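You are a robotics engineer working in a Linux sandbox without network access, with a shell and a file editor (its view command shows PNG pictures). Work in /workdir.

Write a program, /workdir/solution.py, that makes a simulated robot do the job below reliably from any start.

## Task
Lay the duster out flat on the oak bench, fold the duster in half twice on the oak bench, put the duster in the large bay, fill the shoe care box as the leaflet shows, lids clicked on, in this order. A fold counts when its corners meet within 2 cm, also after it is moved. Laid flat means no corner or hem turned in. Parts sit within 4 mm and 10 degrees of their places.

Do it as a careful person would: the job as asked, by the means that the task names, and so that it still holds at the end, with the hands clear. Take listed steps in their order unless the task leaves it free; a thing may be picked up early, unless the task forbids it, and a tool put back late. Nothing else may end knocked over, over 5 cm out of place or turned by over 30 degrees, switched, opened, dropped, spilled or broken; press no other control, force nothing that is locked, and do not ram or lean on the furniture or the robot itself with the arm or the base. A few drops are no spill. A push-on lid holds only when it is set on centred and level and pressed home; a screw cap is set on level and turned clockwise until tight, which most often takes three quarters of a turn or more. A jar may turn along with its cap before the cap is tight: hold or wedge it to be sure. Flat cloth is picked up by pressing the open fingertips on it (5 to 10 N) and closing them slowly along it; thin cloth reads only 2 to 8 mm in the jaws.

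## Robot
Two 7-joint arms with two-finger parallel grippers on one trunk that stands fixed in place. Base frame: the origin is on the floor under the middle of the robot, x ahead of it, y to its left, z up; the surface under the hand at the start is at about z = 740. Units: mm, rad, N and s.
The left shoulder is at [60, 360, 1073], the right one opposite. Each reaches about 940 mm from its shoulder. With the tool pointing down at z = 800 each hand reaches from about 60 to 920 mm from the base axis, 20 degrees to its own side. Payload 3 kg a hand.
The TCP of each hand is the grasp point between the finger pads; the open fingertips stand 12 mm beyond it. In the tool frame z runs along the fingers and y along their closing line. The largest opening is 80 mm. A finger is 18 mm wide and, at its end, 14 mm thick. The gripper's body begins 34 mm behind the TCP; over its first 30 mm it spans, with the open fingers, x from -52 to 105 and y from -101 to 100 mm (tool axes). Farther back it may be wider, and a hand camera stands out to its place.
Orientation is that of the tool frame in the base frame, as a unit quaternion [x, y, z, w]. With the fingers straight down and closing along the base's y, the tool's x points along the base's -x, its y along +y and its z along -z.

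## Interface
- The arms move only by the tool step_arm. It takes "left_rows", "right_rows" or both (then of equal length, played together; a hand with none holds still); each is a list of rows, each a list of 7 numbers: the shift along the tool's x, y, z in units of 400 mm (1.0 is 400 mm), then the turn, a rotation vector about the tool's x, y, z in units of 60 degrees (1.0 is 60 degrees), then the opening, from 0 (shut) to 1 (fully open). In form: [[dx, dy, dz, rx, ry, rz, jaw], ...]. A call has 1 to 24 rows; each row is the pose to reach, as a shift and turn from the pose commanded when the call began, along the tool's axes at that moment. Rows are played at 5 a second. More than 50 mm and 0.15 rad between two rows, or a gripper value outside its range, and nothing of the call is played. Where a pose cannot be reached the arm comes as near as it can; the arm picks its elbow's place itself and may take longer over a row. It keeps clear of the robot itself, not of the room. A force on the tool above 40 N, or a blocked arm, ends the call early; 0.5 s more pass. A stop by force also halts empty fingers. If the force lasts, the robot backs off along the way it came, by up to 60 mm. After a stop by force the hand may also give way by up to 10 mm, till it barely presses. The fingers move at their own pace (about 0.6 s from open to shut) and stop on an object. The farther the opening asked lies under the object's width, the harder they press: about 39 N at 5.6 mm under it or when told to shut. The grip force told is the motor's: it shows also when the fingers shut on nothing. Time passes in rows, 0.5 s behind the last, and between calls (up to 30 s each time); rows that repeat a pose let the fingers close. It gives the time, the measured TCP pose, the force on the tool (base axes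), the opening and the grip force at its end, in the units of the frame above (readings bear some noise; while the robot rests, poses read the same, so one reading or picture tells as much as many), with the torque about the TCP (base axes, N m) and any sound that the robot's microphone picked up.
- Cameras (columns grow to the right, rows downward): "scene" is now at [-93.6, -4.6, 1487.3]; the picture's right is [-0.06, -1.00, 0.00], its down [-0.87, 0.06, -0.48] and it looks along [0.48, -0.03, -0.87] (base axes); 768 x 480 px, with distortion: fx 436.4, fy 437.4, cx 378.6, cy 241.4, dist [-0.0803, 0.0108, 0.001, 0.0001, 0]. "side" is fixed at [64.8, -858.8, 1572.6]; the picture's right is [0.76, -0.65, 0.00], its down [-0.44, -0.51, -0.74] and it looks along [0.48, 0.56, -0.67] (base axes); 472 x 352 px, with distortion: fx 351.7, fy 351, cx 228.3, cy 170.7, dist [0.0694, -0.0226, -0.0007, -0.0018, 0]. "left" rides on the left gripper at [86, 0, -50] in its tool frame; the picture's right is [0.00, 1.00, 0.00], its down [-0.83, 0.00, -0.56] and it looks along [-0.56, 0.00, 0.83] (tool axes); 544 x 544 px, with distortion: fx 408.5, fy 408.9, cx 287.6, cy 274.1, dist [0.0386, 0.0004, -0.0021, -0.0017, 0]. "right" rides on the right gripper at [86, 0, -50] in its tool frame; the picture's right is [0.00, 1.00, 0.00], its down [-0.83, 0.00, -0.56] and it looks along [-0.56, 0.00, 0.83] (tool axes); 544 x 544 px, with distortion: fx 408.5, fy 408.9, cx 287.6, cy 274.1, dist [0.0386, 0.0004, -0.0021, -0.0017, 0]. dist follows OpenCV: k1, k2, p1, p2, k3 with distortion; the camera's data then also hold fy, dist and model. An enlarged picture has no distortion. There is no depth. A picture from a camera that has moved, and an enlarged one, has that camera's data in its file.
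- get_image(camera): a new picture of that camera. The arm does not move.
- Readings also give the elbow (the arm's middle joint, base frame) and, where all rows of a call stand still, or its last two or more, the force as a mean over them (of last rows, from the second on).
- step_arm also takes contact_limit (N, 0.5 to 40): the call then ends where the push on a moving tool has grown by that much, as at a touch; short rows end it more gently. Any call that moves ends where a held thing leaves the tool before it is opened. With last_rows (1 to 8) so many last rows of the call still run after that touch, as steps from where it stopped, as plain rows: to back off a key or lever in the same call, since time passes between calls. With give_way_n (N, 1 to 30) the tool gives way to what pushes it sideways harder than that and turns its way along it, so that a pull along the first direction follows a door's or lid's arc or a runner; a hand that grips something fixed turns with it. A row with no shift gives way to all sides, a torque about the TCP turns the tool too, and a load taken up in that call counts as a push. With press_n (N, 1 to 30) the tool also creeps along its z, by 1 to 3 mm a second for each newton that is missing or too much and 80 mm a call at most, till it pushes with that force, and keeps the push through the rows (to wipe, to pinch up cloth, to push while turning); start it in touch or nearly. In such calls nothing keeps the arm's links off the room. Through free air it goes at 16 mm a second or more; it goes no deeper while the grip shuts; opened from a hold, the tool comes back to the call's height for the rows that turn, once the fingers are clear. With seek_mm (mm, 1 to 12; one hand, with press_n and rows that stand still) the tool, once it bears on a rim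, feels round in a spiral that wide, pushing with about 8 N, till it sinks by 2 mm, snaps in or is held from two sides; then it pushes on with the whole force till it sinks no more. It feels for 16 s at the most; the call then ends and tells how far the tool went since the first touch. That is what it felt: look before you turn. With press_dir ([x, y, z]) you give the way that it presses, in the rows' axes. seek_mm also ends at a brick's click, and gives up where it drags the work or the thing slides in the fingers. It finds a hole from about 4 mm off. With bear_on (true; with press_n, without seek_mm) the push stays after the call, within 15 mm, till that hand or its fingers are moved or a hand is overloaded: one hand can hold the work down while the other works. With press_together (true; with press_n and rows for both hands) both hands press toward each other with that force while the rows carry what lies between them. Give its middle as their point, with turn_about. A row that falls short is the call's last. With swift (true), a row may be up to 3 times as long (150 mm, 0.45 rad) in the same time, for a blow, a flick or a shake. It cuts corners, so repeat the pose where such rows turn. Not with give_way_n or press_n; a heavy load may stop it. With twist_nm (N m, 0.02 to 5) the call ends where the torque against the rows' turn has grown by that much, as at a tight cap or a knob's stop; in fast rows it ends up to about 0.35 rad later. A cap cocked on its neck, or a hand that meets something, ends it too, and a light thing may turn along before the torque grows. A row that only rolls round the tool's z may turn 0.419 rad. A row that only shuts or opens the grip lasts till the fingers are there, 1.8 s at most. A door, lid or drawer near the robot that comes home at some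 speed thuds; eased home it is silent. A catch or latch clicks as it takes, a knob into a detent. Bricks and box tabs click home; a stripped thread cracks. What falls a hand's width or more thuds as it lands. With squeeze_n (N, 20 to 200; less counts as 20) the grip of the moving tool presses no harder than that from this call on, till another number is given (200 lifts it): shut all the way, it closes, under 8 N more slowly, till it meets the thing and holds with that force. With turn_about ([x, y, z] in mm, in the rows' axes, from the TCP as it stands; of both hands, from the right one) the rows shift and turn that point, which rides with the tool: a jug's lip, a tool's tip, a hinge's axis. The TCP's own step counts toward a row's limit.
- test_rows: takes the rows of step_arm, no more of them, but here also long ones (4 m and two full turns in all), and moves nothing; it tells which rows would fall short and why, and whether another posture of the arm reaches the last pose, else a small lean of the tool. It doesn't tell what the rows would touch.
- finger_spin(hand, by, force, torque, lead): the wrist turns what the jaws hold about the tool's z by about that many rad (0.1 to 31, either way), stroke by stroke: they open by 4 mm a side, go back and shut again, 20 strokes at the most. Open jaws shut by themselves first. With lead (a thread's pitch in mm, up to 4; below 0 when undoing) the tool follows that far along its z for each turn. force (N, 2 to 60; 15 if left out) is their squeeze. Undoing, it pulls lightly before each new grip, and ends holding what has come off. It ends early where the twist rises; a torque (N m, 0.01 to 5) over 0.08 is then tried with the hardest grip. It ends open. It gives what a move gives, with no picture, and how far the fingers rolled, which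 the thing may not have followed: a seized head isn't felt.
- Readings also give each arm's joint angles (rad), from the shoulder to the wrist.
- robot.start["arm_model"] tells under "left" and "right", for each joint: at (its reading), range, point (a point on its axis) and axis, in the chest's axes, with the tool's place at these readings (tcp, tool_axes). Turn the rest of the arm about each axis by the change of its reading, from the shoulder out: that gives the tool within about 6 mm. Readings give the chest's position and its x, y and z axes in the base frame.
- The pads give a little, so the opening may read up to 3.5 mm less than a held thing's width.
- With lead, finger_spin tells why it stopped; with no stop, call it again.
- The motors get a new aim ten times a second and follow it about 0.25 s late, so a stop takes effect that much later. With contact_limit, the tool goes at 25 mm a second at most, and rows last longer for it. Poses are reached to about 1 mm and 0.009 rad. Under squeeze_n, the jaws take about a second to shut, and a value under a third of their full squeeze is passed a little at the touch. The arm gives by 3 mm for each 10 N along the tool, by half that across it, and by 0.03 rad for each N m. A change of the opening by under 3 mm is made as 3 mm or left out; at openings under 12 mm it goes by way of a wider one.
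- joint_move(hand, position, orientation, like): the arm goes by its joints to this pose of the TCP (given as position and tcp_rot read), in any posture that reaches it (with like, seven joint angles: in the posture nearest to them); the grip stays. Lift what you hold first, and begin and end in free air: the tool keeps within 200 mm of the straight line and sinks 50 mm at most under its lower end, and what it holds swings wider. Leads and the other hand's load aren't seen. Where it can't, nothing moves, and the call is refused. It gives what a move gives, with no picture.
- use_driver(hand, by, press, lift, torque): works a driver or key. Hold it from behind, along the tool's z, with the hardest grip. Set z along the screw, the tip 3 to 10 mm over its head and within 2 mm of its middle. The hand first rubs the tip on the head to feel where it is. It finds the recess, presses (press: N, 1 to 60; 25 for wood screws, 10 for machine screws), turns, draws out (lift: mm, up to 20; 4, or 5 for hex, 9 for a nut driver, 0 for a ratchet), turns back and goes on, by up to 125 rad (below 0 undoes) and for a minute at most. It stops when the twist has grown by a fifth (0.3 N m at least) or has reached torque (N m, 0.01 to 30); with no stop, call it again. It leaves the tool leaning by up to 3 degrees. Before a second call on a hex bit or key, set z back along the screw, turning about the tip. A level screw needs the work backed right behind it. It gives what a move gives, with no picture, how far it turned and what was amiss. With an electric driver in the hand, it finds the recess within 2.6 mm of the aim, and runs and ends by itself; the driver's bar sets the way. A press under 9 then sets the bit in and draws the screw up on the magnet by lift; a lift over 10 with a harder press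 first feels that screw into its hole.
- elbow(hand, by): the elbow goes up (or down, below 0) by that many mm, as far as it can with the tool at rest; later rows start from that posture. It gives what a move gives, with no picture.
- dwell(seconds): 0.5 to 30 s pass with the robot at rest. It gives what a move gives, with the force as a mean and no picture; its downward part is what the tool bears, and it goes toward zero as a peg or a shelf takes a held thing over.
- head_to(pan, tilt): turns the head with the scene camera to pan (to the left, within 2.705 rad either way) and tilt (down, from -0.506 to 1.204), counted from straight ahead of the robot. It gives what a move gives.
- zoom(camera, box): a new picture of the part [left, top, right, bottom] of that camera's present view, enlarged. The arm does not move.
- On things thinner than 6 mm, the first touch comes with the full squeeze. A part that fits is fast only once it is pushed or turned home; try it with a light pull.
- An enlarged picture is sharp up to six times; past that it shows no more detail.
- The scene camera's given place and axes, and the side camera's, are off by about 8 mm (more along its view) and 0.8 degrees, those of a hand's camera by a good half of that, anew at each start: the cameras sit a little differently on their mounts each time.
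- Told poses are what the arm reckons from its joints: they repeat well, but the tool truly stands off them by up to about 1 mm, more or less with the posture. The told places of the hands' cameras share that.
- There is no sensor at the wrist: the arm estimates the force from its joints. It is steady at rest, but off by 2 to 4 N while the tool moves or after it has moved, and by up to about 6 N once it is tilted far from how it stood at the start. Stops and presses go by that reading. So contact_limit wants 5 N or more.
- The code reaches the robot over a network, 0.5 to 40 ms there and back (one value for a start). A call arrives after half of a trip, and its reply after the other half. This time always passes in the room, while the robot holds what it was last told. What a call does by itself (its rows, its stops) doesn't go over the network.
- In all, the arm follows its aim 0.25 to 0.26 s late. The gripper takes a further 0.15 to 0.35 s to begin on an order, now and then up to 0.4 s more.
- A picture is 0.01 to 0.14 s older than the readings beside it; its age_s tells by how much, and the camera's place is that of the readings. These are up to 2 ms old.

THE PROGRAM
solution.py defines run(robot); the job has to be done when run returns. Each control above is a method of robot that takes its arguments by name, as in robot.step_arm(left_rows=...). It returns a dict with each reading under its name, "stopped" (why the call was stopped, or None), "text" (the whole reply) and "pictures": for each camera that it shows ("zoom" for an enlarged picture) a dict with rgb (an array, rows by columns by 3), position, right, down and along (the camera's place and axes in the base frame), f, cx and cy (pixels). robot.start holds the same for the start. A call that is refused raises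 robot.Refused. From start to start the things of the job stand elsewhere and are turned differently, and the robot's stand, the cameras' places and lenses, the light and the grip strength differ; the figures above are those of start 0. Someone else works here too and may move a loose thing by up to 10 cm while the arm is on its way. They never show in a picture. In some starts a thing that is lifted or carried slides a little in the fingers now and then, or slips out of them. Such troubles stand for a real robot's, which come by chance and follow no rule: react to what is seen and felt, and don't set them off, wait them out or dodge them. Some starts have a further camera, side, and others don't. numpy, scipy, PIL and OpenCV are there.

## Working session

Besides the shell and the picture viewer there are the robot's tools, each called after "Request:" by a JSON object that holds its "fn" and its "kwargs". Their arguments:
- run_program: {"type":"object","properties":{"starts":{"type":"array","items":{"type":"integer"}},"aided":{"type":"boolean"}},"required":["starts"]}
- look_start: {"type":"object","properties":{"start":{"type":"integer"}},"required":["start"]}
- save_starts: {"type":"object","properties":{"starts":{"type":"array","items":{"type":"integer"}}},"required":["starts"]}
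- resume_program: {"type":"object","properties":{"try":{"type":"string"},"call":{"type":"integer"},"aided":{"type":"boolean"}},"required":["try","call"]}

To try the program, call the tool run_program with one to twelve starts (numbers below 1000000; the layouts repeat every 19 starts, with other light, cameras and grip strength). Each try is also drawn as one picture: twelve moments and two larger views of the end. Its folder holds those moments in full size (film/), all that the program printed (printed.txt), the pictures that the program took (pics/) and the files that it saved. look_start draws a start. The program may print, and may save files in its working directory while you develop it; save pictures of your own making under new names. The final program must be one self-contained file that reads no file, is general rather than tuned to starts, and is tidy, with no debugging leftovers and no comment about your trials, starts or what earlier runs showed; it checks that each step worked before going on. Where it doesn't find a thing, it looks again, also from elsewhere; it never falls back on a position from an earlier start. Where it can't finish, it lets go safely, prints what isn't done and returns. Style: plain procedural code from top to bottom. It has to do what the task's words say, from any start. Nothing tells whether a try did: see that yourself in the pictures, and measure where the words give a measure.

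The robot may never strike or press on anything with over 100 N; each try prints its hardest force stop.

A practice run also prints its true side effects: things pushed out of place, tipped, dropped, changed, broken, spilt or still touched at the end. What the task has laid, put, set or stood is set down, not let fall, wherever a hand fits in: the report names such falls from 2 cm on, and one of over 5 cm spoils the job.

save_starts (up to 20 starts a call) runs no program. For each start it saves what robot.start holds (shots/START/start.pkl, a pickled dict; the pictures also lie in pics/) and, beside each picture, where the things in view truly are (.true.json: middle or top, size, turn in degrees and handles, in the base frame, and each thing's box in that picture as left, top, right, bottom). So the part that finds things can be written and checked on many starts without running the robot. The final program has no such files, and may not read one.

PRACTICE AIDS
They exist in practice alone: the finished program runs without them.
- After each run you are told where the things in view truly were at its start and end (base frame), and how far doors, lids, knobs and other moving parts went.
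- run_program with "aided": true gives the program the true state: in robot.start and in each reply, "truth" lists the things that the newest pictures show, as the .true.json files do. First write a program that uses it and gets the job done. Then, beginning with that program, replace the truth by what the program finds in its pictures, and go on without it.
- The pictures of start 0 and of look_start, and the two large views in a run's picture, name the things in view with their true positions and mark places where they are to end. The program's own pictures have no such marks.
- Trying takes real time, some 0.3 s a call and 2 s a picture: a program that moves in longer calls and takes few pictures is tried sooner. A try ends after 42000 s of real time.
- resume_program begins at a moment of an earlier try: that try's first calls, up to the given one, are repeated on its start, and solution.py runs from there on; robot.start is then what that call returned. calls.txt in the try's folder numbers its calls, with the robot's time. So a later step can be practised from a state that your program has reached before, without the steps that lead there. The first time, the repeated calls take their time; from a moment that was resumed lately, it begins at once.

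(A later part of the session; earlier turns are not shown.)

```bash
cd /workdir && cat src/b_see.py src/c_find.py
```

```text
# ---------------------------------------------------------------- pictures and edge models

def aligned(pic, mount):
    """A picture with its camera's place corrected by a shift and a turn along the camera's own axes."""
    axes = np.array([pic['right'], pic['down'], pic['along']], float).T
    return dict(pic, at=pic['position'] + axes @ mount[:3], axes=axes @ Rot.from_rotvec(mount[3:]).as_matrix())


def picture(camera):
    return aligned(now.robot.get_image(camera=camera)['pictures'][camera], now.mount[camera])


def close_up(centre, radius):
    """The head camera's enlarged view of a round patch of the bench."""
    height, width = now.view['rgb'].shape[:2]
    uv = project(now.view, np.vstack([ring(radius, BENCH + z, *centre[:2])[:, :3] for z in (0, 60)]))
    size = np.array([width, height])
    half = size * min(0.5, (np.ptp(uv, axis=0) / size).max() / 2)
    middle = np.clip((uv.min(0) + uv.max(0)) / 2, half, size - half)
    reply = now.robot.zoom(camera='scene', box=np.r_[middle - half, middle + half].tolist())
    return aligned(reply['pictures']['zoom'], now.mount['scene'])


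def project(pic, points):
    c = (np.asarray(points) - pic['at']) @ pic['axes']
    depth = np.maximum(c[..., 2], 1.0)
    x, y = np.clip(c[..., 0] / depth, -1.5, 1.5), np.clip(c[..., 1] / depth, -1.5, 1.5)
    if 'dist' in pic:
        k1, k2, p1, p2, k3 = pic['dist']
        r2 = x * x + y * y
        k = 1 + r2 * (k1 + r2 * (k2 + r2 * k3))
        x, y = x * k + 2 * p1 * x * y + p2 * (r2 + 2 * x * x), y * k + p1 * (r2 + 2 * y * y) + 2 * p2 * x * y
    return np.stack([pic['f'] * x + pic['cx'], pic.get('fy', pic['f']) * y + pic['cy']], -1)


def sample(image, uv):
    uv = np.asarray(uv, np.float32)
    flat = uv.reshape(-1, 2)
    values = cv2.remap(image, np.pad(flat, ((0, -len(flat) % 1024), (0, 0))).reshape(-1, 1024, 2), None,
                       cv2.INTER_LINEAR)
    return values.reshape(-1, *image.shape[2:])[:len(flat)].reshape(uv.shape[:-1] + image.shape[2:])


def tones(rgb):
    """Brightness, redness and yellowness on a log scale."""
    red, green, blue = np.moveaxis(np.log(rgb.astype(np.float32) + 8), -1, 0)
    return np.stack([green, red - green, green - blue], -1)


def tones_at(pic, points):
    """The tones at points in the room, counted from those of the oak in the same picture."""
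    if 'oak' not in pic:
        t = tones(pic['rgb'][::3, ::3]).reshape(-1, 3)
        oak = ((t > [4.2, 0.02, 0.08]) & (t < [5.5, 0.36, 0.42])).all(1)
        pic['oak'] = np.median(t[oak] if oak.any() else t, axis=0)
    return tones(sample(pic['rgb'], project(pic, points))) - pic['oak']


def plane(x0, x1, y0, y1, z, step):
    """Points of a level plane, in rows of equal x."""
    return np.stack(np.meshgrid(np.arange(x0, x1, step), np.arange(y0, y1, step), [z], indexing='ij'), -1)[:, :, 0]


def in_view(pic, points, margin=0):
    uv = project(pic, points)
    return ((uv >= margin) & (uv < np.array(pic['rgb'].shape[1::-1]) - 1 - margin)).all(-1)


def pixels_per_mm(pic, p):
    return pic['f'] / np.linalg.norm(np.asarray(p)[:3] - pic['at'])


def edge_field(pic, blur):
    """Squared colour gradients of a picture: their mean over all directions, and how they vary with it."""
    blur = round(blur, 1)
    if blur not in pic:
        image = cv2.GaussianBlur(np.log(pic['rgb'].astype(np.float32) + 25), (0, 0), blur)
        gx, gy = (cv2.Sobel(image, -1, i, 1 - i, ksize=1) * blur for i in (1, 0))
        pic[blur] = np.dstack([v.mean(2) / 2 for v in (gx * gx + gy * gy, gx * gx - gy * gy, 2 * gx * gy)])
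    return pic[blur]


def ring(radius, z, x=0.0, y=0.0, n=32):
    """A model's round edge: rows of a point and the edge's direction there."""
    a = np.arange(n) * 2 * np.pi / n
    return np.stack([x + radius * np.cos(a), y + radius * np.sin(a), z + 0 * a, -np.sin(a), np.cos(a), 0 * a], 1)


def stroke(p, q, n):
    """A model's straight edge."""
    p, way = np.array(p, float), np.subtract(q, p)
    return np.array([[*(p + way * (i + 0.5) / n), *(way / np.linalg.norm(way))] for i in range(n)])


def frame(x0, x1, y0, y1, z, n):
    corners = [(x0, y0, z), (x1, y0, z), (x1, y1, z), (x0, y1, z)]
    return np.vstack([stroke(corners[i - 1], corners[i], n) for i in range(4)])


def edge_strength(pic, model, poses, blur):
    """The picture's gradient across and along the model's edges, at each point and for each pose."""
    points = placed(model[:, :3], poses)
    uv = project(pic, points)
    tu, tv = np.moveaxis(project(pic, points + placed(model[:, 3:], poses, 0)) - uv, -1, 0)
    mean, straight, slanted = np.moveaxis(sample(edge_field(pic, blur), uv), -1, 0)
    along = (straight * (tu * tu - tv * tv) + 2 * slanted * tu * tv) / (tu * tu + tv * tv + 1e-9)
    return np.sqrt(np.maximum(mean - along, 0)), np.sqrt(np.maximum(mean + along, 0))


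def agreement(pic, model, poses, blur):
    """For each pose, about the share of the model's edges that the picture shows."""
    flat = np.reshape(poses, (-1, 4))
    scores = []
    for some in np.array_split(flat, len(flat) * len(model) // 100000 + 1):
        across, along = edge_strength(pic, model, some, blur)
        scores.append(((across - along) / (across + along + 0.03)).mean(-1))
    return np.concatenate(scores).reshape(np.shape(poses)[:-1])


def fit(pic, model, pose, reach):
    """The model's best pose within reach of a guess, and its agreement."""
    k = pixels_per_mm(pic, pose)
    steps = np.array([1, 1, 1.5, 57 / np.hypot(model[:, 0], model[:, 1]).max()]) * max(1.0, 1 / k)
    poses = grid(pose, reach, steps).reshape(-1, 4)
    pose = poses[agreement(pic, model, poses, max(1.0, 0.6 * k)).argmax()]
    for _ in range(4):
        poses = grid(pose, steps * np.sign(reach), steps / 2).reshape(-1, 4)
        pose = poses[np.sqrt(edge_strength(pic, model, poses, max(1.0, 0.3 * k))[0]).mean(-1).argmax()]
        steps = steps / 2
    return pose, float(agreement(pic, model, pose, max(1.0, 0.4 * k)))


# ---------------------------------------------------------------- the things

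# The box in its own frame: x runs from the large bay to the trough, z counts from the bench.
WELLS = np.array([[72, y, 16] for y in (66, 0, -66)], float)
HOLES = np.array([[134, y, 36] for y in (83, -83)], float)
TROUGH = np.array([134, 0, 8], float)
BAY = np.array([-62, 0, 8], float)
BOX_FLOOR, TRAY_FLOOR = 8, 5
WELL = ring(26.6, 0)
HOLE = np.vstack([ring(16.8, 0), ring(7.4, 0)])
BOX = np.vstack([WELL + [*p, 0, 0, 0] for p in WELLS] + [HOLE + [*p, 0, 0, 0] for p in HOLES])

# A part's pose is that of the middle of its top. 'width' lies between the fingers, and their tips reach
# 'depth' down from the top.
PARTS = {
    'tin': SimpleNamespace(height=21, width=51, depth=10, edges=np.vstack([ring(23.3, 0), ring(25.1, 0)])),
    'lid': SimpleNamespace(height=10, width=55, depth=8,
                           edges=np.vstack([ring(18.3, 0), ring(21, 0), ring(27.3, 0)])),
    'brush': SimpleNamespace(height=37, width=38, depth=13, edges=np.vstack(
        [stroke((-53, y, -3), (53, y, -3), 20) for y in (-18.5, 18.5)]
        + [stroke((x, -13, -3), (x, 13, -3), 12) for x in (-59, 59)])),
    'dauber': SimpleNamespace(height=90, width=26, depth=22, edges=np.vstack(
        [ring(13.2, 0)] + [stroke((0, y, -2), (0, y, -10), 4) for y in (-13.3, 13.3)]
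        + [stroke((0, y, -21), (0, y, -28), 4) for y in (-13.1, 13.1)]
        + [stroke((0, y, -44), (0, y, -60), 8) for y in (-6.8, 6.8)])),
}


def brush_likeness(pic, poses):
    """How much the picture shows a wooden back over black bristles at each pose."""
    back = tones_at(pic, placed(plane(-48, 49, -8, 9, 0, 16).reshape(-1, 3), poses))
    sides = frame(-50, 50, -13, 13, -29, 5)
    points = placed(sides[:, :3], poses)
    shown = np.maximum((placed(np.cross(sides[:, 3:], UP), poses, 0) * (pic['at'] - points)).sum(-1), 0) ** 2
    black = (shown * (tones_at(pic, points)[..., 0] < -1.2)).sum(-1) / (shown.sum(-1) + 1e-6)
    return black * ((back[..., 0] > -0.9) & (back[..., 1] > -0.08)).mean(-1)


def spot(pic, kind, centre, reach, floor):
    """Likely poses of a kind of part that stands on a floor near a place, best first, with their agreement."""
    part, k = PARTS[kind], pixels_per_mm(pic, centre)
    step = 3.0 if kind == 'brush' else 2.0
    poses = grid([*centre[:2], BENCH + floor + part.height, 0], [reach, reach, 0, 90 * (kind == 'brush')],
                 [step, step, 1, 6])[:, :, 0]
    if kind == 'dauber':
        poses[..., 3] = np.degrees(np.arctan2(poses[..., 1] - pic['at'][1], poses[..., 0] - pic['at'][0]))
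    scores = agreement(pic, part.edges[::2], poses, max(1.0, 0.45 * step * k))
    if kind == 'brush':
        scores *= brush_likeness(pic, poses)
    best = np.argwhere(scores == ndimage.maximum_filter(scores, (5, 5, 5)))
    fits = [fit(pic, part.edges, poses[tuple(i)], (2, 2, 0, 4 * (kind == 'brush')))
            for i in sorted(best, key=lambda i: -scores[tuple(i)])[:12] if scores[tuple(i)] >= 0.6 * scores.max()]
    found = []
    for pose, score in sorted(fits, key=lambda f: -f[1]):
        if all(apart(pose, other) > 0.8 * part.width for other, _ in found):
            found.append((pose, score))
    return found


def spot_box(pic, centre, reach):
    """The box's pose, from its three wells and two holes, and its agreement."""
    blur = max(1.0, pixels_per_mm(pic, centre))
    places = grid([*centre[:2], BENCH, 0], [reach, reach, 0, 0], [2, 2, 1, 1])[:, :, 0, 0]
    maps = [agreement(pic, model, places + [0, 0, marks[0, 2], 0], blur).astype(np.float32)
            for model, marks in ((WELL, WELLS), (HOLE[::2], HOLES))]
    best = (-np.inf, None)
    for yaw in range(-180, 180, 2):
        total = 0
        for scores, marks in zip(maps, (WELLS, HOLES)):
            for dx, dy, _ in placed(marks - WELLS[1], [0, 0, 0, yaw]) / 2:
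                total = total + cv2.warpAffine(scores, np.float32([[1, 0, -dy], [0, 1, -dx]]), scores.shape[::-1])
        if total.max() > best[0]:
            best = (total.max(), np.r_[places.reshape(-1, 4)[total.argmax(), :3] - WELLS[1, 0] * unit(yaw), yaw])
    return fit(pic, BOX, best[1], (5, 5, 0, 2))


def shade(pic, pose, radius):
    """The tones of a round patch of a thing's top."""
    return np.median(tones_at(pic, placed(np.vstack([ring(radius, 0), ring(radius / 2, 0)])[:, :3], pose)), axis=0)


def colour_names(shades):
    """Names for two or three things of one kind, of which one is black, one cream and the third brown."""
    order = list(range(len(shades)))
    names = {order.pop(int(np.argmax([s[1] for s in shades]))): 'brown'} if len(shades) == 3 else {}
    names.update(zip(sorted(order, key=lambda i: shades[i][0]), ('black', 'cream')))
    return [names[i] for i in range(len(shades))]


def largest_patch(mask):
    labels, count = ndimage.label(mask)
    return labels == 1 + np.bincount(labels.ravel(), minlength=count + 2)[1:].argmax()


def find_tray():
    """Points along the rim of the green tray."""
    points = plane(300, 950, -50, 750, BENCH + 10, 2)
    bright, red, yellow = np.moveaxis(ndimage.median_filter(tones_at(now.view, points), (3, 3, 1)), -1, 0)
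    green = largest_patch(ndimage.binary_opening((red < -0.15) & (yellow - red > 0.08) & (bright > -1.2)))
    if green.sum() < 4000:
        raise Stuck('the tray is not in sight')
    (x, y), (a, b), yaw = cv2.minAreaRect(points[green][:, :2].astype(np.float32))
    note('tray', x, y, a, b, yaw)
    return placed(frame(2 - a / 2, a / 2 - 2, 2 - b / 2, b / 2 - 2, 12, 50)[:, :3], [x, y, BENCH, yaw])


def solve_mount(pics, marks, seen, loose):
    """The camera's mount, and the marks' places (trusted to 'loose' mm), that best explain where they were seen."""
    def misses(x):
        moved = marks + x[6:].reshape(-1, 3)
        cameras = [aligned(pic, x[:6]) for pic in pics]
        errors = [(project(cameras[i], moved[j]) - uv) / pixels_per_mm(cameras[i], moved[j]) for i, j, uv in seen]
        return np.r_[np.ravel(errors) / 0.2, x[:3] / 8, x[3:6] / 0.015, (moved - marks).ravel() / np.tile([loose, loose, 0.3], len(marks))]

    scale = np.r_[1, 1, 1, 0.003, 0.003, 0.003, np.ones(marks.size)]
    result = least_squares(misses, np.zeros(6 + marks.size), loss='soft_l1', x_scale=scale)
    note('mount', result.x[:3], np.degrees(result.x[3:6]) * 10, len(seen), 'err', 20 * np.abs(result.fun[:2 * len(seen)]).mean())
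    return result.x[:6], marks + result.x[6:].reshape(-1, 3)


def sightings(pics, marks, models, reach):
    """(picture, mark, pixel) for each round mark that a picture shows near where it is expected."""
    seen = []
    for i, pic in enumerate(pics):
        for j, (mark, model) in enumerate(zip(marks, models)):
            if in_view(pic, model[:, :3] + mark).mean() > 0.8:
                pose, score = fit(pic, model, np.r_[mark, 0], (reach, reach, 0, 0))
                if score > 0.5:
                    seen.append((i, j, project(pic, pose[:3])))
    return seen


def calibrate(hand, pics, marks, models):
    """Sets a hand camera's mount from its views of round marks, and gives the marks' true places."""
    shifts = grid([0, 0, 0, 0], [50, 50, 0, 0], [2, 2, 1, 1]).reshape(-1, 4)
    whole = np.vstack([model[::2] + [*mark, 0, 0, 0] for mark, model in zip(marks, models)])
    marks = marks + shifts[agreement(pics[0], whole, shifts, 2.0).argmax(), :3]
    for reach in (16, 2):
        seen = sightings([aligned(pic, now.mount[hand]) for pic in pics], marks, models, reach)
        if len({i for i, _, _ in seen}) < 3 or len(seen) < 10:
            raise Stuck('the %s camera does not show enough to be calibrated' % hand)
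        now.mount[hand], marks = solve_mount(pics, marks, seen, 10)
    return marks


def find_parts(pic, kind, count, centre):
    found = spot(pic, kind, centre, 190, TRAY_FLOOR)
    note('spot', kind, [int(100 * s) for _, s in found[:count + 1]])
    if len(found) < count or found[count - 1][1] < 0.35:
        raise Stuck('not every %s is in sight' % kind)
    return [pose for pose, _ in found[:count]]


def survey():
    """Calibrates the three cameras on the tins, the lids and the box, and notes where everything stands."""
    park(*HANDS)
    now.reading = now.robot.head_to(pan=0.0, tilt=0.9)
    now.view = picture('scene')
    centre = find_tray().mean(0)
    views = [close_up(centre, 200), close_up([600, -370], 300)]
    rounds = find_parts(views[0], 'tin', 3, centre) + find_parts(views[0], 'lid', 3, centre)
    box, score = spot_box(views[1], [650, -370, BENCH], 260)
    note('box', box, score)
    if score < 0.35:
        raise Stuck('the box is not in sight')
    marks = {'left': np.array(rounds)[:, :3], 'right': placed(np.vstack([WELLS, HOLES]), box)}
    models = {'left': [PARTS['tin'].edges] * 3 + [PARTS['lid'].edges] * 3, 'right': [WELL] * 3 + [HOLE] * 2}
    rough = np.vstack([marks[hand] for hand in HANDS])

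    # Turning each hand about its own upright axis, at two heights, shows where that axis lies in its pictures.
    pics = {hand: [] for hand in HANDS}
    for height, heading in ((270, 0), (270, -75), (145, -75), (145, 0), (145, 75), (270, 75)):
        over = {'left': marks['left'].mean(0), 'right': marks['right'][1]}
        travel({hand: [(at(over[hand], BENCH + height), facing(heading), 80)] for hand in HANDS})
        for hand in HANDS:
            pics[hand].append(picture(hand))
    for hand in HANDS:
        marks[hand] = calibrate(hand, pics[hand], marks[hand], models[hand])
    park(*HANDS)
    seen = [(int(j >= 6), j, project(views[int(j >= 6)], mark)) for j, mark in enumerate(rough)]
    seen[6:] = [(1, 6 + j, uv) for _, j, uv in sightings(views[1:], rough[6:], models['right'], 2)]
    now.mount['scene'], _ = solve_mount(views, np.vstack([marks[hand] for hand in HANDS]), seen, 0.7)

    now.view = picture('scene')
    now.tray = find_tray()
    shades = {hand: [] for hand in HANDS}
    for hand in HANDS:
        for j, mark in enumerate(marks[hand]):
            looks = [aligned(pic, now.mount[hand]) for pic in pics[hand][:2] + pics[hand][-1:]]
            shades[hand].append(min((shade(pic, np.r_[mark, 0], 14) for pic in looks if in_view(pic, mark, 30)),
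                                    key=lambda s: s[0]))
    yaw = bearing(marks['right'][3] - marks['right'][4]) - 90
    now.box = np.r_[at(marks['right'].mean(0) - placed(np.vstack([WELLS, HOLES]), [0, 0, 0, yaw]).mean(0), BENCH), yaw]
    now.wells = dict(zip(colour_names(shades['right'][:3]), WELLS))
    now.holes = dict(zip(colour_names(shades['right'][3:]), HOLES))
    now.parts = {}
    for kind, some in (('tin', slice(0, 3)), ('lid', slice(3, 6))):
        for colour, mark in zip(colour_names(shades['left'][some]), marks['left'][some]):
            now.parts[kind, colour] = np.r_[mark, 0]
    view = close_up(now.tray.mean(0), 200)
    now.parts['brush', 'brown'] = find_parts(view, 'brush', 1, now.tray.mean(0))[0]
    daubers = find_parts(view, 'dauber', 2, now.tray.mean(0))
    for colour, pose in zip(colour_names([shade(view, pose, 9) for pose in daubers]), daubers):
        now.parts['dauber', colour] = pose
    note('found', now.box, list(now.wells), list(now.holes), {k: v.round(1).tolist() for k, v in now.parts.items()})
```

```bash
cd /workdir && cat src/e_parts.py dev/x3.py dev/x5.py dev/cl2.py dev/e9.py dev/mock.py dev/stages.py dev/build.sh dev/off.py
```

```text
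# ---------------------------------------------------------------- the parts

def obstacles(but):
    """Points on the tops of the tray's rim and of all parts but one."""
    points = [now.tray]
    for (kind, colour), pose in now.parts.items():
        if (kind, colour) != but:
            rim = frame(-60, 60, -19, 19, 0, 20) if kind == 'brush' else ring(PARTS[kind].width / 2 + 0.5, 0)
            points.append(placed(rim[:, :3], pose))
    return np.vstack(points)


def clearance(p, heading, jaw, points):
    """How far an upright gripper stays from points on the tops of things."""
    x, y, z = placed(points - p, [0, 0, 0, -heading]).T
    blocks = ((-9, 9, jaw / 2, jaw / 2 + 14, -12), (-11, 11, jaw / 2, jaw / 2 + 22, 10), (-105, 52, 0, 101, 34))
    return min(np.max([x0 - x, x - x1, y0 - abs(y), abs(y) - y1, z0 - z], axis=0).min() for x0, x1, y0, y1, z0 in blocks)


def measure(hand, kind, pose, reach, rise=0):
    """A part's pose in a new picture of a hand's camera, or None if it is not near the guess."""
    pic = picture(hand)
    pose = np.array(pose, float)
    if kind == 'dauber':
        pose[3] = bearing(pose[:3] - pic['at'])
    found, score = fit(pic, PARTS[kind].edges, pose, (reach, reach, rise, 6 * (kind == 'brush')))
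    note('measure', hand, kind, found, 'moved', found - pose, score, truth(kind, found))
    return found if score > 0.3 else None


def grip_point(kind, pose, shift=0.0):
    return pose[:3] + shift * unit(pose[3]) + (12 - PARTS[kind].depth) * UP


def pick(hand, name, heading=None, pitch=0.0):
    kind = name[0]
    part, pose, shift = PARTS[kind], now.parts[name], 0.0
    jaw = part.width + (12 if kind != 'dauber' else 16)
    if heading is None:
        points = obstacles(name)
        if kind == 'brush':
            options = [(wrap(pose[3] + h, 0), s) for h in (0, 180) for s in (0, -10, 10, -20, 20)]
        else:
            options = [(h, 0) for h in range(-75, 76, 5)]
        heading, shift = max(options, key=lambda o: min(clearance(grip_point(kind, pose, o[1]), o[0], jaw, points), 9)
                             - 0.01 * abs(o[0]) - 0.03 * abs(o[1]))
        note('heading', heading, shift, clearance(grip_point(kind, pose, shift), heading, jaw, points))
    turn = facing(heading, pitch)
    hover = grip_point(kind, pose, shift) + 85 * UP
    travel({hand: [(at(position(hand), max(position(hand)[2], hover[2])), None, None), (hover, turn, jaw)]})
    pose = measure(hand, kind, pose, 10)
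    if kind == 'brush':
        turn = facing(wrap(pose[3], heading, 180))
    p = grip_point(kind, pose, shift)
    move(hand, p + 25 * UP, turn)
    move(hand, p)
    settle(hand)
    set_jaws(hand, 0)
    note('gripped', hand, opening(hand), position(hand) - p, now.reading[hand + '_contact_force'])
    now.parts[name] = pose
    return pose[:3] - position(hand)


def fetch(name, relay):
    """The left hand brings a part from the tray to where the right hand reaches it."""
    kind = name[0]
    part = PARTS[kind]
    offset = pick('left', name)
    start, turn = position('left'), rotation('left')
    lift = {'tin': 30, 'lid': 25, 'brush': 25, 'dauber': 40}[kind] + 40
    top = at(relay, BENCH + part.height)
    go({'left': [(start + lift * UP, None, None), (at(top - offset, start[2] + lift), None, None), (top - offset + 12 * UP, None, None)]})
    note('carried', opening('left'))
    settle('left')
    move('left', top - offset - 0.3 * UP, step=5)
    set_jaws('left', part.width + 16)
    now.parts[name] = np.r_[top, now.parts[name][3]]
    travel({'left': [(position('left') + 60 * UP, None, None), ([480, 330, BENCH + 170], facing(0), None)]})


def look_at_box():
    pic = picture('right')
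    box, score = fit(pic, BOX, now.box, (3, 3, 0, 1.5))
    note('box', box, box - now.box, score)
    now.box = box
    return pic


def stow(name):
    kind, colour = name
    part = PARTS[kind]
    pitch = 35.0 if kind == 'dauber' else 0.0
    heading = {'brush': wrap(now.parts[name][3], 90, 180), 'dauber': 30}.get(kind, now.box[3] + 36)
    offset = rotation('right').inv().apply(0 * UP)
    offset = pick('right', name, heading, pitch)
    offset = rotation('right').inv().apply(offset)
    measure('right', kind, now.parts[name], 3, 3)
    if kind == 'brush':
        heading = now.box[3] + 90
    turn = facing(heading, pitch)
    local = {'tin': now.wells.get(colour), 'lid': now.wells.get(colour), 'brush': TROUGH, 'dauber': now.holes.get(colour)}[kind]
    height = {'tin': 29, 'lid': 31, 'brush': 45, 'dauber': 98}[kind]
    top = at(placed(local, now.box)[0], BENCH + height)
    p = top - turn.apply(offset)
    over = at(p, BENCH + 36 + 12 + part.height - turn.apply(offset)[2]) + 25 * UP
    go({'right': [(at(position('right'), over[2]), None, None), (over, turn, None)]})
    held = np.r_[position('right') + rotation('right').apply(offset), heading]
    measure('right', kind, held, 3, 3)
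    sink = {'tin': 8, 'lid': 8, 'brush': 14, 'dauber': 28}[kind]
    move('right', p + (sink + 5) * UP)
    settle('right')
    move('right', p - 1.0 * UP, step=3, contact_limit=7)
    note('lowered', position('right') - p, now.reading['right_contact_force'])
    if position('right')[2] - p[2] > 3.5 and kind != 'lid':
        play({'right': [(position('right'), rotation('right'), 0)] * 3}, press_n=9, seek_mm=4,
             press_dir=rotation('right').inv().apply(-UP).tolist())
        note('sought', position('right') - p, now.reading['right_contact_force'])
        move('right', at(position('right'), p[2] - 1), step=3, contact_limit=7)
        note('lowered', position('right') - p, now.reading['right_contact_force'])
    if kind == 'lid':
        play({'right': [(position('right'), rotation('right'), 0)] * 6}, press_n=30)
        note('pressed', position('right') - p, now.reading['right_contact_force'])
    set_jaws('right', part.width + (5 if kind in ('tin', 'lid') else 10))
    move('right', position('right') + 30 * UP)
    travel({'right': [(at(placed([80, 0, 0], now.box)[0], BENCH + 150 + 40 * (kind == 'dauber')), facing(now.box[3] + 20), 80)]})
    look_at_box()
    now.parts[name] = np.r_[top, heading]
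    measure('right', kind, now.parts[name], 4, 5)
STARTS = [0, 1, 2, 3, 5, 6, 7, 9, 11, 12, 15, 18]
def main(robot):
    V = STARTS.index(startno()); d1 = (14, 42, 70)[V % 3]; d0 = (14, 40)[V // 3 % 2]; carry = ('spine', 'spine', 'hems', 'middle')[V // 3]
    note('VARIANT', d0, d1, carry)
    c = relay(spread(robot), d0); k = order(c)
    I = {'left': k[0], 'right': k[3]}; J = {'left': k[1], 'right': k[2]}
    s = flat(c[k[0]] - c[k[3]]); u = unit(bearing(s) - 90); R = {h: facing(bearing(u) - 90 * SIDE[h]) for h in HANDS}
    where = lambda c, h, e: (c[I[h]] + (11 + e) * u - SIDE[h] * d1 * s, R[h])
    both(lambda h: [(at(where(c, h, 0)[0], 880), R[h], None)]); pinch(where, HANDS, c=c)
    c0 = c; c = corners('d', 230); note('DRAG1', [(c - c0)[J[h]] for h in HANDS]); keep('d1', picture('left'))
    s = flat(c[k[1]] - c[k[2]]); u = unit(bearing(s) - 90)
    arc({h: c[J[h]] - 27 * u - SIDE[h] * d1 * s for h in HANDS}, {h: facing(bearing(u) - 90 * SIDE[h]) for h in HANDS}, z1=761)
    corners('e', 200); keep('e1', picture('left'))
    release(HANDS, u, 50, 759); clear(); c = corners('f', 200)
    note('ERR1', d1, [c[I[h]] - c[J[h]] for h in HANDS])
    a, b = ('left', 'right') if carry == 'hems' else ('right', 'left'); hand = a
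    back = unit(bearing(c[J['left']] - c[J['right']]) + 90); u = unit(bearing(back) + 90 * SIDE[a])
    end = lambda c, h: (c[I[h]] + c[J[h]]) / 2 + 72 * back
    R = facing(bearing(-back)); move(hand, at(end(c, a), 880), R)
    pinch(lambda c, h, e: (end(c, a) + (11 + e) * u, R), [hand], c=c, z=758)
    c0 = c; c = corners('g', 200); note('DRAG2', (c - c0)[J[b]]); keep('g1', picture(hand))
    arc({hand: end(c, b) - 26 * u}, {hand: R}, z1=765); corners('h', 160)
    release([hand], u, 52, 763); clear([hand]); c = corners('i', 160)
    note('ERR2', c[[I[b], I[a], J[a]]] - c[J[b]], spreads(c))
    q = np.array(true_things('duster')[0]['corners']); k = order(q); mid = q.mean(0)
    m = (q[k[2]] + q[k[3]]) / 2; u = unit(bearing(q[k[2]] - q[k[3]]) + 90); R = facing(bearing(u) - 90); hand = 'right'
    bay = placed(BAY, now.box)[0]; v = unit(now.box[3] - 90); R2 = facing(now.box[3])
    if carry == 'middle':
        move(hand, at(mid, 880), R); pinch(lambda c, h, e: (mid, R), [hand], c=c, z=761, w=50 + 10 * (V % 3))
        corners('j', 160)
        go({hand: [(position(hand) + 110 * UP, None, None)]}, step=25); keep('k1', picture(hand)); corners('k', 160)
        go({hand: [(at(bay, 867), R2, None), (at(bay, 768), None, None)]}, step=25)
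    else:
        w, inset = (44, 12) if V // 3 != 1 else (56, 18)
        move(hand, at(m, 880), R); pinch(lambda c, h, e: (m + (inset + e) * u, R), [hand], c=c, z=761, w=w)
        corners('j', 160); keep('j1', picture(hand)); end = bay + (75 - inset - w / 2 + 6) * v
        go({hand: [(position(hand) + 150 * UP - 20 * u, None, None)]}, step=25); corners('k', 160)
        go({hand: [(at(end - 150 * v, 910), R2, None), (at(end - 100 * v, 890), None, None), (at(end - 55 * v, 850), None, None), (at(end - 20 * v, 805), None, None), (at(end, 768), None, None)]}, step=25)
    status('set', [hand]); release([hand], v, 0, 768, 34); now.focus = bay
    go({hand: [(at(bay, 930), None, 80)]}); keep('m1', picture(hand)); park(hand); c = corners('m', 160)
    note('END', carry, spreads(c), placed(np.array(true_things('duster')[0]['corners']) - bay, [0, 0, 0, -now.box[3]]).astype(int))
STARTS = [0, 1, 2, 3, 6, 9, 11, 12, 15]
def main(robot):
    V = STARTS.index(startno()); w1 = (36, 44, 52)[V // 3]; w2 = (44, 60, 76)[V % 3]; lean2 = (0, 8, 8)[V // 3]; press = (7, 5, 10)[V // 3]
    note('VARIANT', w1, w2, lean2, press)
    c = relay(spread(robot), 14); k = order(c); cy = now.cy
    M = {'left': (c[k[0]] + c[k[1]]) / 2, 'right': (c[k[2]] + c[k[3]]) / 2}; mid = c.mean(0)
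    P = pair(mid, bearing(M['left'] - M['right']), apart(*M.values()) / 2 - 13, 880)
    both(lambda h: [(*P[h], w1)]); pinch(lambda c, h, e: P[h], HANDS, c=c, w=w1); keep('d1', picture('left'))
    phi = 180 if cy < 0 else 0; v = unit(phi + 90); xs = now.edge + 185
    steps = drape(at([xs, cy], 0) + 90 * v, phi, v, 6); next(steps); corners('e', 230); next(steps)
    both(lambda h: [(at(position(h), 930), None, None), (*pair([xs, cy], 90, 200, 960)[h], None)]); clear(); now.focus = [xs, cy, 740]; c = corners('f', 200)
    note('ERR1', c[k[0]] - c[k[1]], c[k[3]] - c[k[2]])
    q = np.array(true_things('duster')[0]['corners']); k2 = order(q)
    M = {'left': (q[k2[0]] + q[k2[1]]) / 2, 'right': (q[k2[2]] + q[k2[3]]) / 2}
    along = flat(q[k2[1]] + q[k2[2]] - q[k2[0]] - q[k2[3]]); mid = c.mean(0); s = unit(bearing(along) + 90)
    lo, hi = sorted([(M[h] - mid) @ s for h in HANDS]); note('width', hi - lo)
    P = pair(mid + s * (lo + hi) / 2, bearing(s), (hi - lo) / 2 - 12, 880, lean2)
    both(lambda h: [(*P[h], w2)]); pinch(lambda c, h, e: P[h], HANDS, c=c, w=w2, z=759, press=press)
    corners('g', 200); keep('g1', picture('left')); keep('g2', picture('right'))
    steps = drape(at([xs - 90, cy - 10], 0), 90, unit(180), max(lean2, 5)); next(steps); corners('h', 200); keep('h1', picture('left')); next(steps)
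    clear(); c = corners('i', 160); note('ERR2', c - c[np.argmin(c[:, 2])], spreads(c))
    q = np.array(true_things('duster')[0]['corners']); k = order(q)
    m = (q[k[0]] + q[k[3]]) / 2; u = unit(bearing(q[k[0]] - q[k[3]]) - 90); hand = 'right'; R = facing(bearing(u) + 90)
    bay = placed(BAY, now.box)[0]; v = unit(now.box[3] - 90); R2 = facing(now.box[3] + 180)
    R = facing(bearing(u) - 90); R2 = facing(now.box[3]); w = (40, 50, 60)[V % 3]; inset = w / 2 - 8
    move(hand, at(m, 880), R); push_pinch(hand, m + inset * u, R, u, w, 763)
    corners('j', 160); keep('j1', picture(hand)); end = bay + (75 - 0.5 * (w - 8) - 5) * v
    go({hand: [(position(hand) + 155 * UP - 20 * u, None, None)]}, step=25); corners('k', 160)
    go({hand: [(at(end - 150 * v, 915), R2, None), (at(end - 100 * v, 890), None, None), (at(end - 55 * v, 850), None, None), (at(end - 20 * v, 805), None, None), (at(end, 769), None, None)]}, step=25)
    status('set', [hand]); release([hand], v, 0, 769, 30); now.focus = bay
    go({hand: [(at(bay, 930), None, 80)]}); keep('m1', picture(hand)); park(hand); c = corners('m', 160)
    note('END', w, spreads(c), c - c[np.argmin(c[:, 2])], placed(np.array(true_things('duster')[0]['corners']) - bay, [0, 0, 0, -now.box[3]]).astype(int))
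SH = {'left': np.array([60., 360., 1073.]), 'right': np.array([60., -360., 1073.])}
SIDE = {'left': 1, 'right': -1}
def lean(h, p, R, rmin=380.):
    d = at(np.subtract(p, SH[h]), 0); r = np.linalg.norm(d)
    t = np.arcsin(np.clip((rmin - r) / 210, 0, 0.57)) - np.arcsin(np.clip((r - 770) / 210, 0, 0.5))
    return Rot.from_rotvec(np.cross([0, 0, 1], d / r) * t) * R
def corners():
    for cam in ('scene', 'side', 'left', 'right'):
        d = thing(g.robot.get_image(camera=cam), 'duster')
        if d: return np.array(d[0]['own_corners'])
def pinch(where, hands, w=40., press=7, z=756, c=None):
    """where(c, h, extra) -> (p, R)"""
    for k in range(3):
        c = corners() if k or c is None else c
        t = {h: where(c, h, 3 * k) for h in hands}
        go({h: [(at(p, 815), R, w / 80), (at(p, z), R, w / 80)] for h, (p, R) in t.items()})
        play({h: [(pos(h), rot(h), w / 80)] * 3 + [(pos(h), rot(h), 0)] for h in t}, press_n=press, squeeze_n=60)
        for h in t: print('pinch', k, brief(h))
        hands = [h for h in t if not (0.6 < g.last[h + '_opening'] < 12 and g.last[h + '_gripper_force'] > 12)]
        if not hands: return
        play({h: [(pos(h) + [0, 0, dz], rot(h), w / 80) for dz in (3, 3, 3, 30, 60)] for h in hands})
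    raise RuntimeError('no pinch')
def lay(cy, edge, xf, yaw, span, zr=762, wipe=0):
    up = {h: pos(h) + [0, 0, 120] for h in HANDS}
    x0 = edge + 130
    go({h: [(up[h], lean(h, up[h], rot(h)), None), ([x0, cy + SIDE[h] * (span / 2 - 15), 1095], lean(h, [x0, cy + SIDE[h] * 120, 1095], ori(yaw[h])), None)] for h in HANDS}, step=38)
    go({h: [([x0, cy + SIDE[h] * 150, 1095], None, None)] for h in HANDS}, step=10, contact_limit=6)
    hw = (pos('left')[1] - pos('right')[1]) / 2 - 2
    print('span', round(2 * hw), [g.last[h + '_opening'] for h in HANDS])
    way = [(edge - 25, 1095), (edge - 25, 985), (edge + 30, 900), (edge + 110, 830), (xf - 60, 795), (xf, zr)]
    go({h: [(p, lean(h, p, ori(yaw[h])) if x < xf - 100 else ori(yaw[h]), None) for x, z in way for p in [[x, cy + SIDE[h] * hw, z]]] for h in HANDS}, step=32)
    release(unit(0), wipe, zr)
def release(u, wipe, z, wo=36):
    w = wo / 80
    play({h: [(pos(h), rot(h), w)] * 2 + [(at(pos(h) + u * wipe * j / 5, z), rot(h), w) for j in (1, 2, 3, 4, 5) if wipe] + [(at(pos(h) + u * wipe, z + dz), rot(h), w) for dz in (20, 60, 100)] for h in HANDS})
def fold(T, R, peak=105., z1=763., n=16):
    paths = {h: [] for h in T}
    for h in T:
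        for t in np.linspace(0, 1, n + 1)[1:]:
            p = pos(h) + (T[h] - pos(h)) * t; p[2] = 755 + (z1 - 755) * t + peak * max(0, np.sin(np.pi * t)) ** 0.9
            paths[h].append((p, R[h], 0))
    play(paths); print('folded', [g.last[h + '_opening'] for h in HANDS])
def order(c):
    m = c.mean(0); return [int(np.argmax((c - m) @ unit(a))) for a in (135, 45, -45, -135)]
def begin(robot):
    setup(robot)
    Bx, By, yb, yt = LAY[startno() % 19][:4]
    g.cy = float(np.clip(40, yb + 165, yt - 180)) if yt - yb > 345 else yt - 177
    g.edge, g.xf = Bx - 395, Bx - 95
    g.focus = np.array([Bx - 220, g.cy, 750])
    g.last = robot.head_to(pan=float(np.arctan2(g.cy, g.focus[0] + 90)), tilt=0.9)
def clear():
    go({h: [(p, lean(h, p, rot(h)), None)] for h in HANDS for p in [[g.focus[0] + 40, g.cy + SIDE[h] * 330, 960]]})
STARTS = [2, 3, 4, 5, 10, 13, 17, 18]
def main(robot):
    begin(robot); V = STARTS.index(startno()); cy, edge, xf = g.cy, g.edge, g.xf
    c = np.array(thing(robot.start, 'duster')[0]['own_corners'])
    park(); g.scene = robot.get_image(camera='scene')['pictures']['scene']
    move('left', at(c[0], 900), ori(-127))
    pinch(lambda c, h, e: (c[0] - (9 + e) * unit(-37), ori(-127)), ['left'], w=38, c=c)
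    go({'left': [(pos('left') + [0, 0, 70], None, None), (at(c[3] + [130, 170, 0], 850), ori(-70), None)]}, step=35)
    c = shot('a'); move('right', at(c[3], 900), ori(8))
    pinch(lambda c, h, e: (c[3] - (11 + e) * unit(-82), ori(8)), ['right'], c=c)
    zr, wipe = [(762, 0), (775, 0), (788, 0), (762, 40)][V % 4]
    lay(cy, edge, xf, {'left': -45, 'right': 45}, 230, zr)
    clear(); c = shot('b'); k = order(c); I = {'left': k[1], 'right': k[2]}
    where = lambda c, h, e: (c[I[h]] - (11 + e) * unit(0) - SIDE[h] * 14 * unit(90), ori(-90 * SIDE[h]))
    go({h: [(at(c[I[h]], 880), ori(-90 * SIDE[h]), None)] for h in HANDS})
    pinch(where, HANDS, c=c)
    lay(cy, edge, xf, {'left': -90, 'right': 90}, 250, zr, wipe)
    clear(); c = shot('c'); k = order(c); print('LAY', zr, wipe, [round(np.linalg.norm(c[k[i]] - c[k[i - 1]])) for i in range(4)])
    far = 'right' if cy < 0 else 'left'; near = 'left' if far == 'right' else 'right'
    u = at(c[k[3]] - c[k[0]], 0); u /= np.linalg.norm(u); a = angle(u) + 90; s = unit(a); S = {far: 1, near: -1}
    I = {far: k[1], near: k[0]}; J = {far: k[2], near: k[3]}
    R = {h: ori(a) for h in HANDS}
    go({h: [(at(c[I[h]], 900), R[h], None)] for h in HANDS})
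    pinch(lambda c, h, e: (c[I[h]] + (11 + e) * u - 14 * S[h] * s, R[h]), HANDS, c=c)
    c = shot('d'); snap(near, 'd1')
    zw, wipe = [(760, 55), (762.5, 55)][V // 4]
    fold({h: c[J[h]] - 27 * u - 14 * S[h] * s for h in HANDS}, R, z1=zw + 1)
    release(u, wipe, zw); clear(); c = shot('f')
    print('ERR1', zw, c[k[1]] - c[k[2]], c[k[0]] - c[k[3]])
    s = at(c[k[2]] - c[k[3]], 0); s /= np.linalg.norm(s); a = angle(s); u = unit(a - 90)
    ia, w, roll, zw = [(11, 40, 2, 768), (14, 46, 2, 765), (14, 46, 3.5, 768), (18, 50, 1, 765)][V % 4]
    off = {'right': 13, 'left': 129}; R = {h: ori(a - 90 * SIDE[h]) for h in HANDS}
    Rp = {h: Rot.from_rotvec(-u * np.radians(roll)) * R[h] for h in HANDS}
    where = lambda c, h, e: ((c[k[1]] + c[k[2]]) / 2 - (ia + e) * s - off[h] * u, Rp[h])
    go({h: [(at(where(c, h, 0)[0], 900), R[h], None)] for h in HANDS})
    pinch(where, HANDS, w=w, z=758, c=c)
    c = shot('g'); snap('left', 'g1'); snap('right', 'g2'); N = (c[k[0]] + c[k[3]]) / 2
    print('held', c[k[1]] - pos('right'), c[k[2]] - pos('right'))
    fold({h: N + (ia + w / 2 - 5) * s - off[h] * u for h in HANDS}, R, z1=zw + 1)
    release(-s, 60, zw, 40); clear(); c = shot('i')
    print('ERR2', ia, w, roll, zw, c[k] - c[k[3]])
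"""kinematic mock: catches python errors and row-limit violations only"""
import sys, os, pickle, json, runpy, numpy as np, copy
from scipy.spatial.transform import Rotation as Rot
class Refused(Exception): pass
class Mock:
    Refused = Refused
    def __init__(s, k):
        s.start = pickle.load(open(f'/workdir/shots/{k}/start.pkl','rb'))
        s.truth = json.load(open(f'/workdir/shots/{k}/pics/000_scene.true.json'))['things']
        s.start['truth'] = s.truth
        s.st = {k:v for k,v in s.start.items() if k not in('pictures','arm_model')}
    def rep(s, pics={}):
        d = copy.deepcopy(s.st); d['pictures']=pics; d['text']=''
        for h in ('left','right'): d[h+'_mean force']=[0,0,0]
        return d
    def step_arm(s, left_rows=None, right_rows=None, **kw):
        if left_rows and right_rows: assert len(left_rows)==len(right_rows)
        for h,rows in (('left',left_rows),('right',right_rows)):
            if not rows: continue
            assert 1<=len(rows)<=24; json.dumps(rows); json.dumps(kw)
            a=np.array([[0]*7]+rows); k=3 if kw.get('swift') else 1
            assert (np.linalg.norm(np.diff(a[:,:3],axis=0),axis=1)*400<=50*k).all(), 'row too long'
            R=Rot.from_rotvec(a[:,3:6]*np.pi/3)
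            assert ((R[:-1].inv()*R[1:]).magnitude()<=0.15*k).all(), 'turn too big'
            assert (a[:,6]>=0).all() and (a[:,6]<=1).all()
            R0=Rot.from_quat(s.st[h+'_tcp_rot'])
            s.st[h+'_position']=list(np.array(s.st[h+'_position'])+R0.apply(a[-1,:3]*400))
            s.st[h+'_tcp_rot']=list((R0*R[-1]).as_quat()); s.st[h+'_opening']=max(2.5,a[-1,6]*80); s.st[h+'_gripper_force']=40*(a[-1,6]==0)
        s.st['time']+=len(left_rows or right_rows)*.2+.5
        return s.rep()
    def test_rows(s, **kw): return {'text':'every row is in reach','stopped':None}
    def flat(s):
        if s.st['time']>20:
            for t in s.truth:
                if t['name']=='duster': t['own_corners']=t['corners']=[[600,150,741],[310,150,741],[310,-140,741],[600,-140,741]]
    def get_image(s, camera): s.flat(); return {'stopped':None,'text':'','truth':s.truth,'pictures':{camera:s.start['pictures'][camera]}}
    def zoom(s, camera, box): json.dumps(box); s.flat(); return {'stopped':None,'text':'','truth':s.truth,'pictures':{'zoom':s.start['pictures'][camera]}}
    def head_to(s, pan, tilt): json.dumps([pan,tilt]); return s.rep()
    def dwell(s, seconds): return s.rep()
    def elbow(s, hand, by): return s.rep()
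os.makedirs('/tmp/mockrun',exist_ok=True); os.chdir('/tmp/mockrun')
for k in sys.argv[1:]:
    os.environ["MOCK"]=k; m=Mock(int(k)%19); runpy.run_path('/workdir/solution.py')['run'](m); print(k,'ok',round(m.st['time'],1))
# usage: stages.py run starts(comma) names(comma) [cell px]
exec(open('/workdir/dev/off.py').read())
run, starts, names = sys.argv[1], sys.argv[2].split(','), sys.argv[3].split(','); W = int(sys.argv[4]) if len(sys.argv) > 4 else 300
ims = []
for k in starts:
    for n in names:
        f = f'runs/{run}_start{k}/my_{n}.pkl' if '_' not in k else f'runs/{k}/my_{n}.pkl'
        if not os.path.exists(f): ims.append(np.zeros((W, W, 3), np.uint8)); continue
        p = load(f); d = things(p, 'duster'); im = p['rgb'][:, :, ::-1].copy()
        if d and im.shape[0] != im.shape[1]:
            uv = project(p, np.array(d[0]['own_corners'] + d[0]['corners'])); (x0, y0), (x1, y1) = uv.min(0), uv.max(0)
            s = int(max(x1 - x0, y1 - y0) + 50); im = cv2.getRectSubPix(im, (s, s), (float(x0 + x1) / 2, float(y0 + y1) / 2))
        im = cv2.resize(im, (W, W), interpolation=cv2.INTER_AREA if im.shape[0] > W else cv2.INTER_CUBIC)
        cv2.putText(im, f'{k[-10:]}:{n}', (3, 14), 0, 0.5, (255, 255, 0), 1, cv2.LINE_AA); ims.append(im)
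mont('tmp/m.png', ims, int(sys.argv[5]) if len(sys.argv) > 5 else len(names), W)
#!/bin/bash
# usage: dev/build.sh [extra experiment file]
cd /workdir; cat src/[a-z]_*.py dev/hook.py $@ > solution.py; python3 -m py_compile solution.py && echo built
import os, sys, glob, pickle, json, re, time
os.chdir('/workdir')
for _f in sorted(glob.glob('src/[a-e]_*.py')): exec(open(_f).read())
sys.path.insert(0,'dev'); from mont import mont
np.set_printoptions(precision=2, suppress=True, linewidth=200)
def note(*a, **k): pass
def load(f, mount=np.zeros(6)):
    if f.endswith('.pkl'): return aligned(pickle.load(open(f,'rb')), mount)
    f=glob.glob(f+'*.png')[0] if not f.endswith('.png') else f
    d=json.load(open(f[:-4]+'.json')); d['rgb']=cv2.imread(f)[:,:,::-1].copy()
    if os.path.exists(f[:-4]+'.true.json'): d['truth']=json.load(open(f[:-4]+'.true.json'))
    return aligned(d, mount)
def things(p,n): 
    t=p['truth']; t=t['things'] if isinstance(t,dict) else t
    return [x for x in t if x['name']==n]
def draw(pic, items, crop=None, k=2):
    im=cv2.resize(pic['rgb'][:,:,::-1],None,fx=k,fy=k,interpolation=cv2.INTER_CUBIC); al=[]
    for model,pose in items:
        uv=(project(pic,placed(model[:,:3],pose))+.5)*k-.5; al.append(uv)
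        for u,v in uv: cv2.circle(im,(int(round(u*8)),int(round(v*8))),9,(0,255,0),-1,cv2.LINE_AA,3)
    if crop:
        al=np.vstack(al); c=(al.min(0)+al.max(0))/2; s=int((al.max(0)-al.min(0)).max()+crop)
        im=cv2.getRectSubPix(im,(s,s),tuple(map(float,c)))
    return im
def radial(pic, pose, rs, blur=0.8):
    return np.array([np.sqrt(edge_strength(pic, ring(r,0,n=120), pose, blur)[0]).mean() for r in rs])
def peaks(xs, v): return [(round(float(xs[i]),2), round(float(v[i]),2)) for i in range(1,len(v)-1) if v[i]>v[i-1] and v[i]>=v[i+1] and v[i]>0.15]
NAME={'tin':'polish tin','lid':'polish lid','brush':'shining brush','dauber':'polish dauber'}
```

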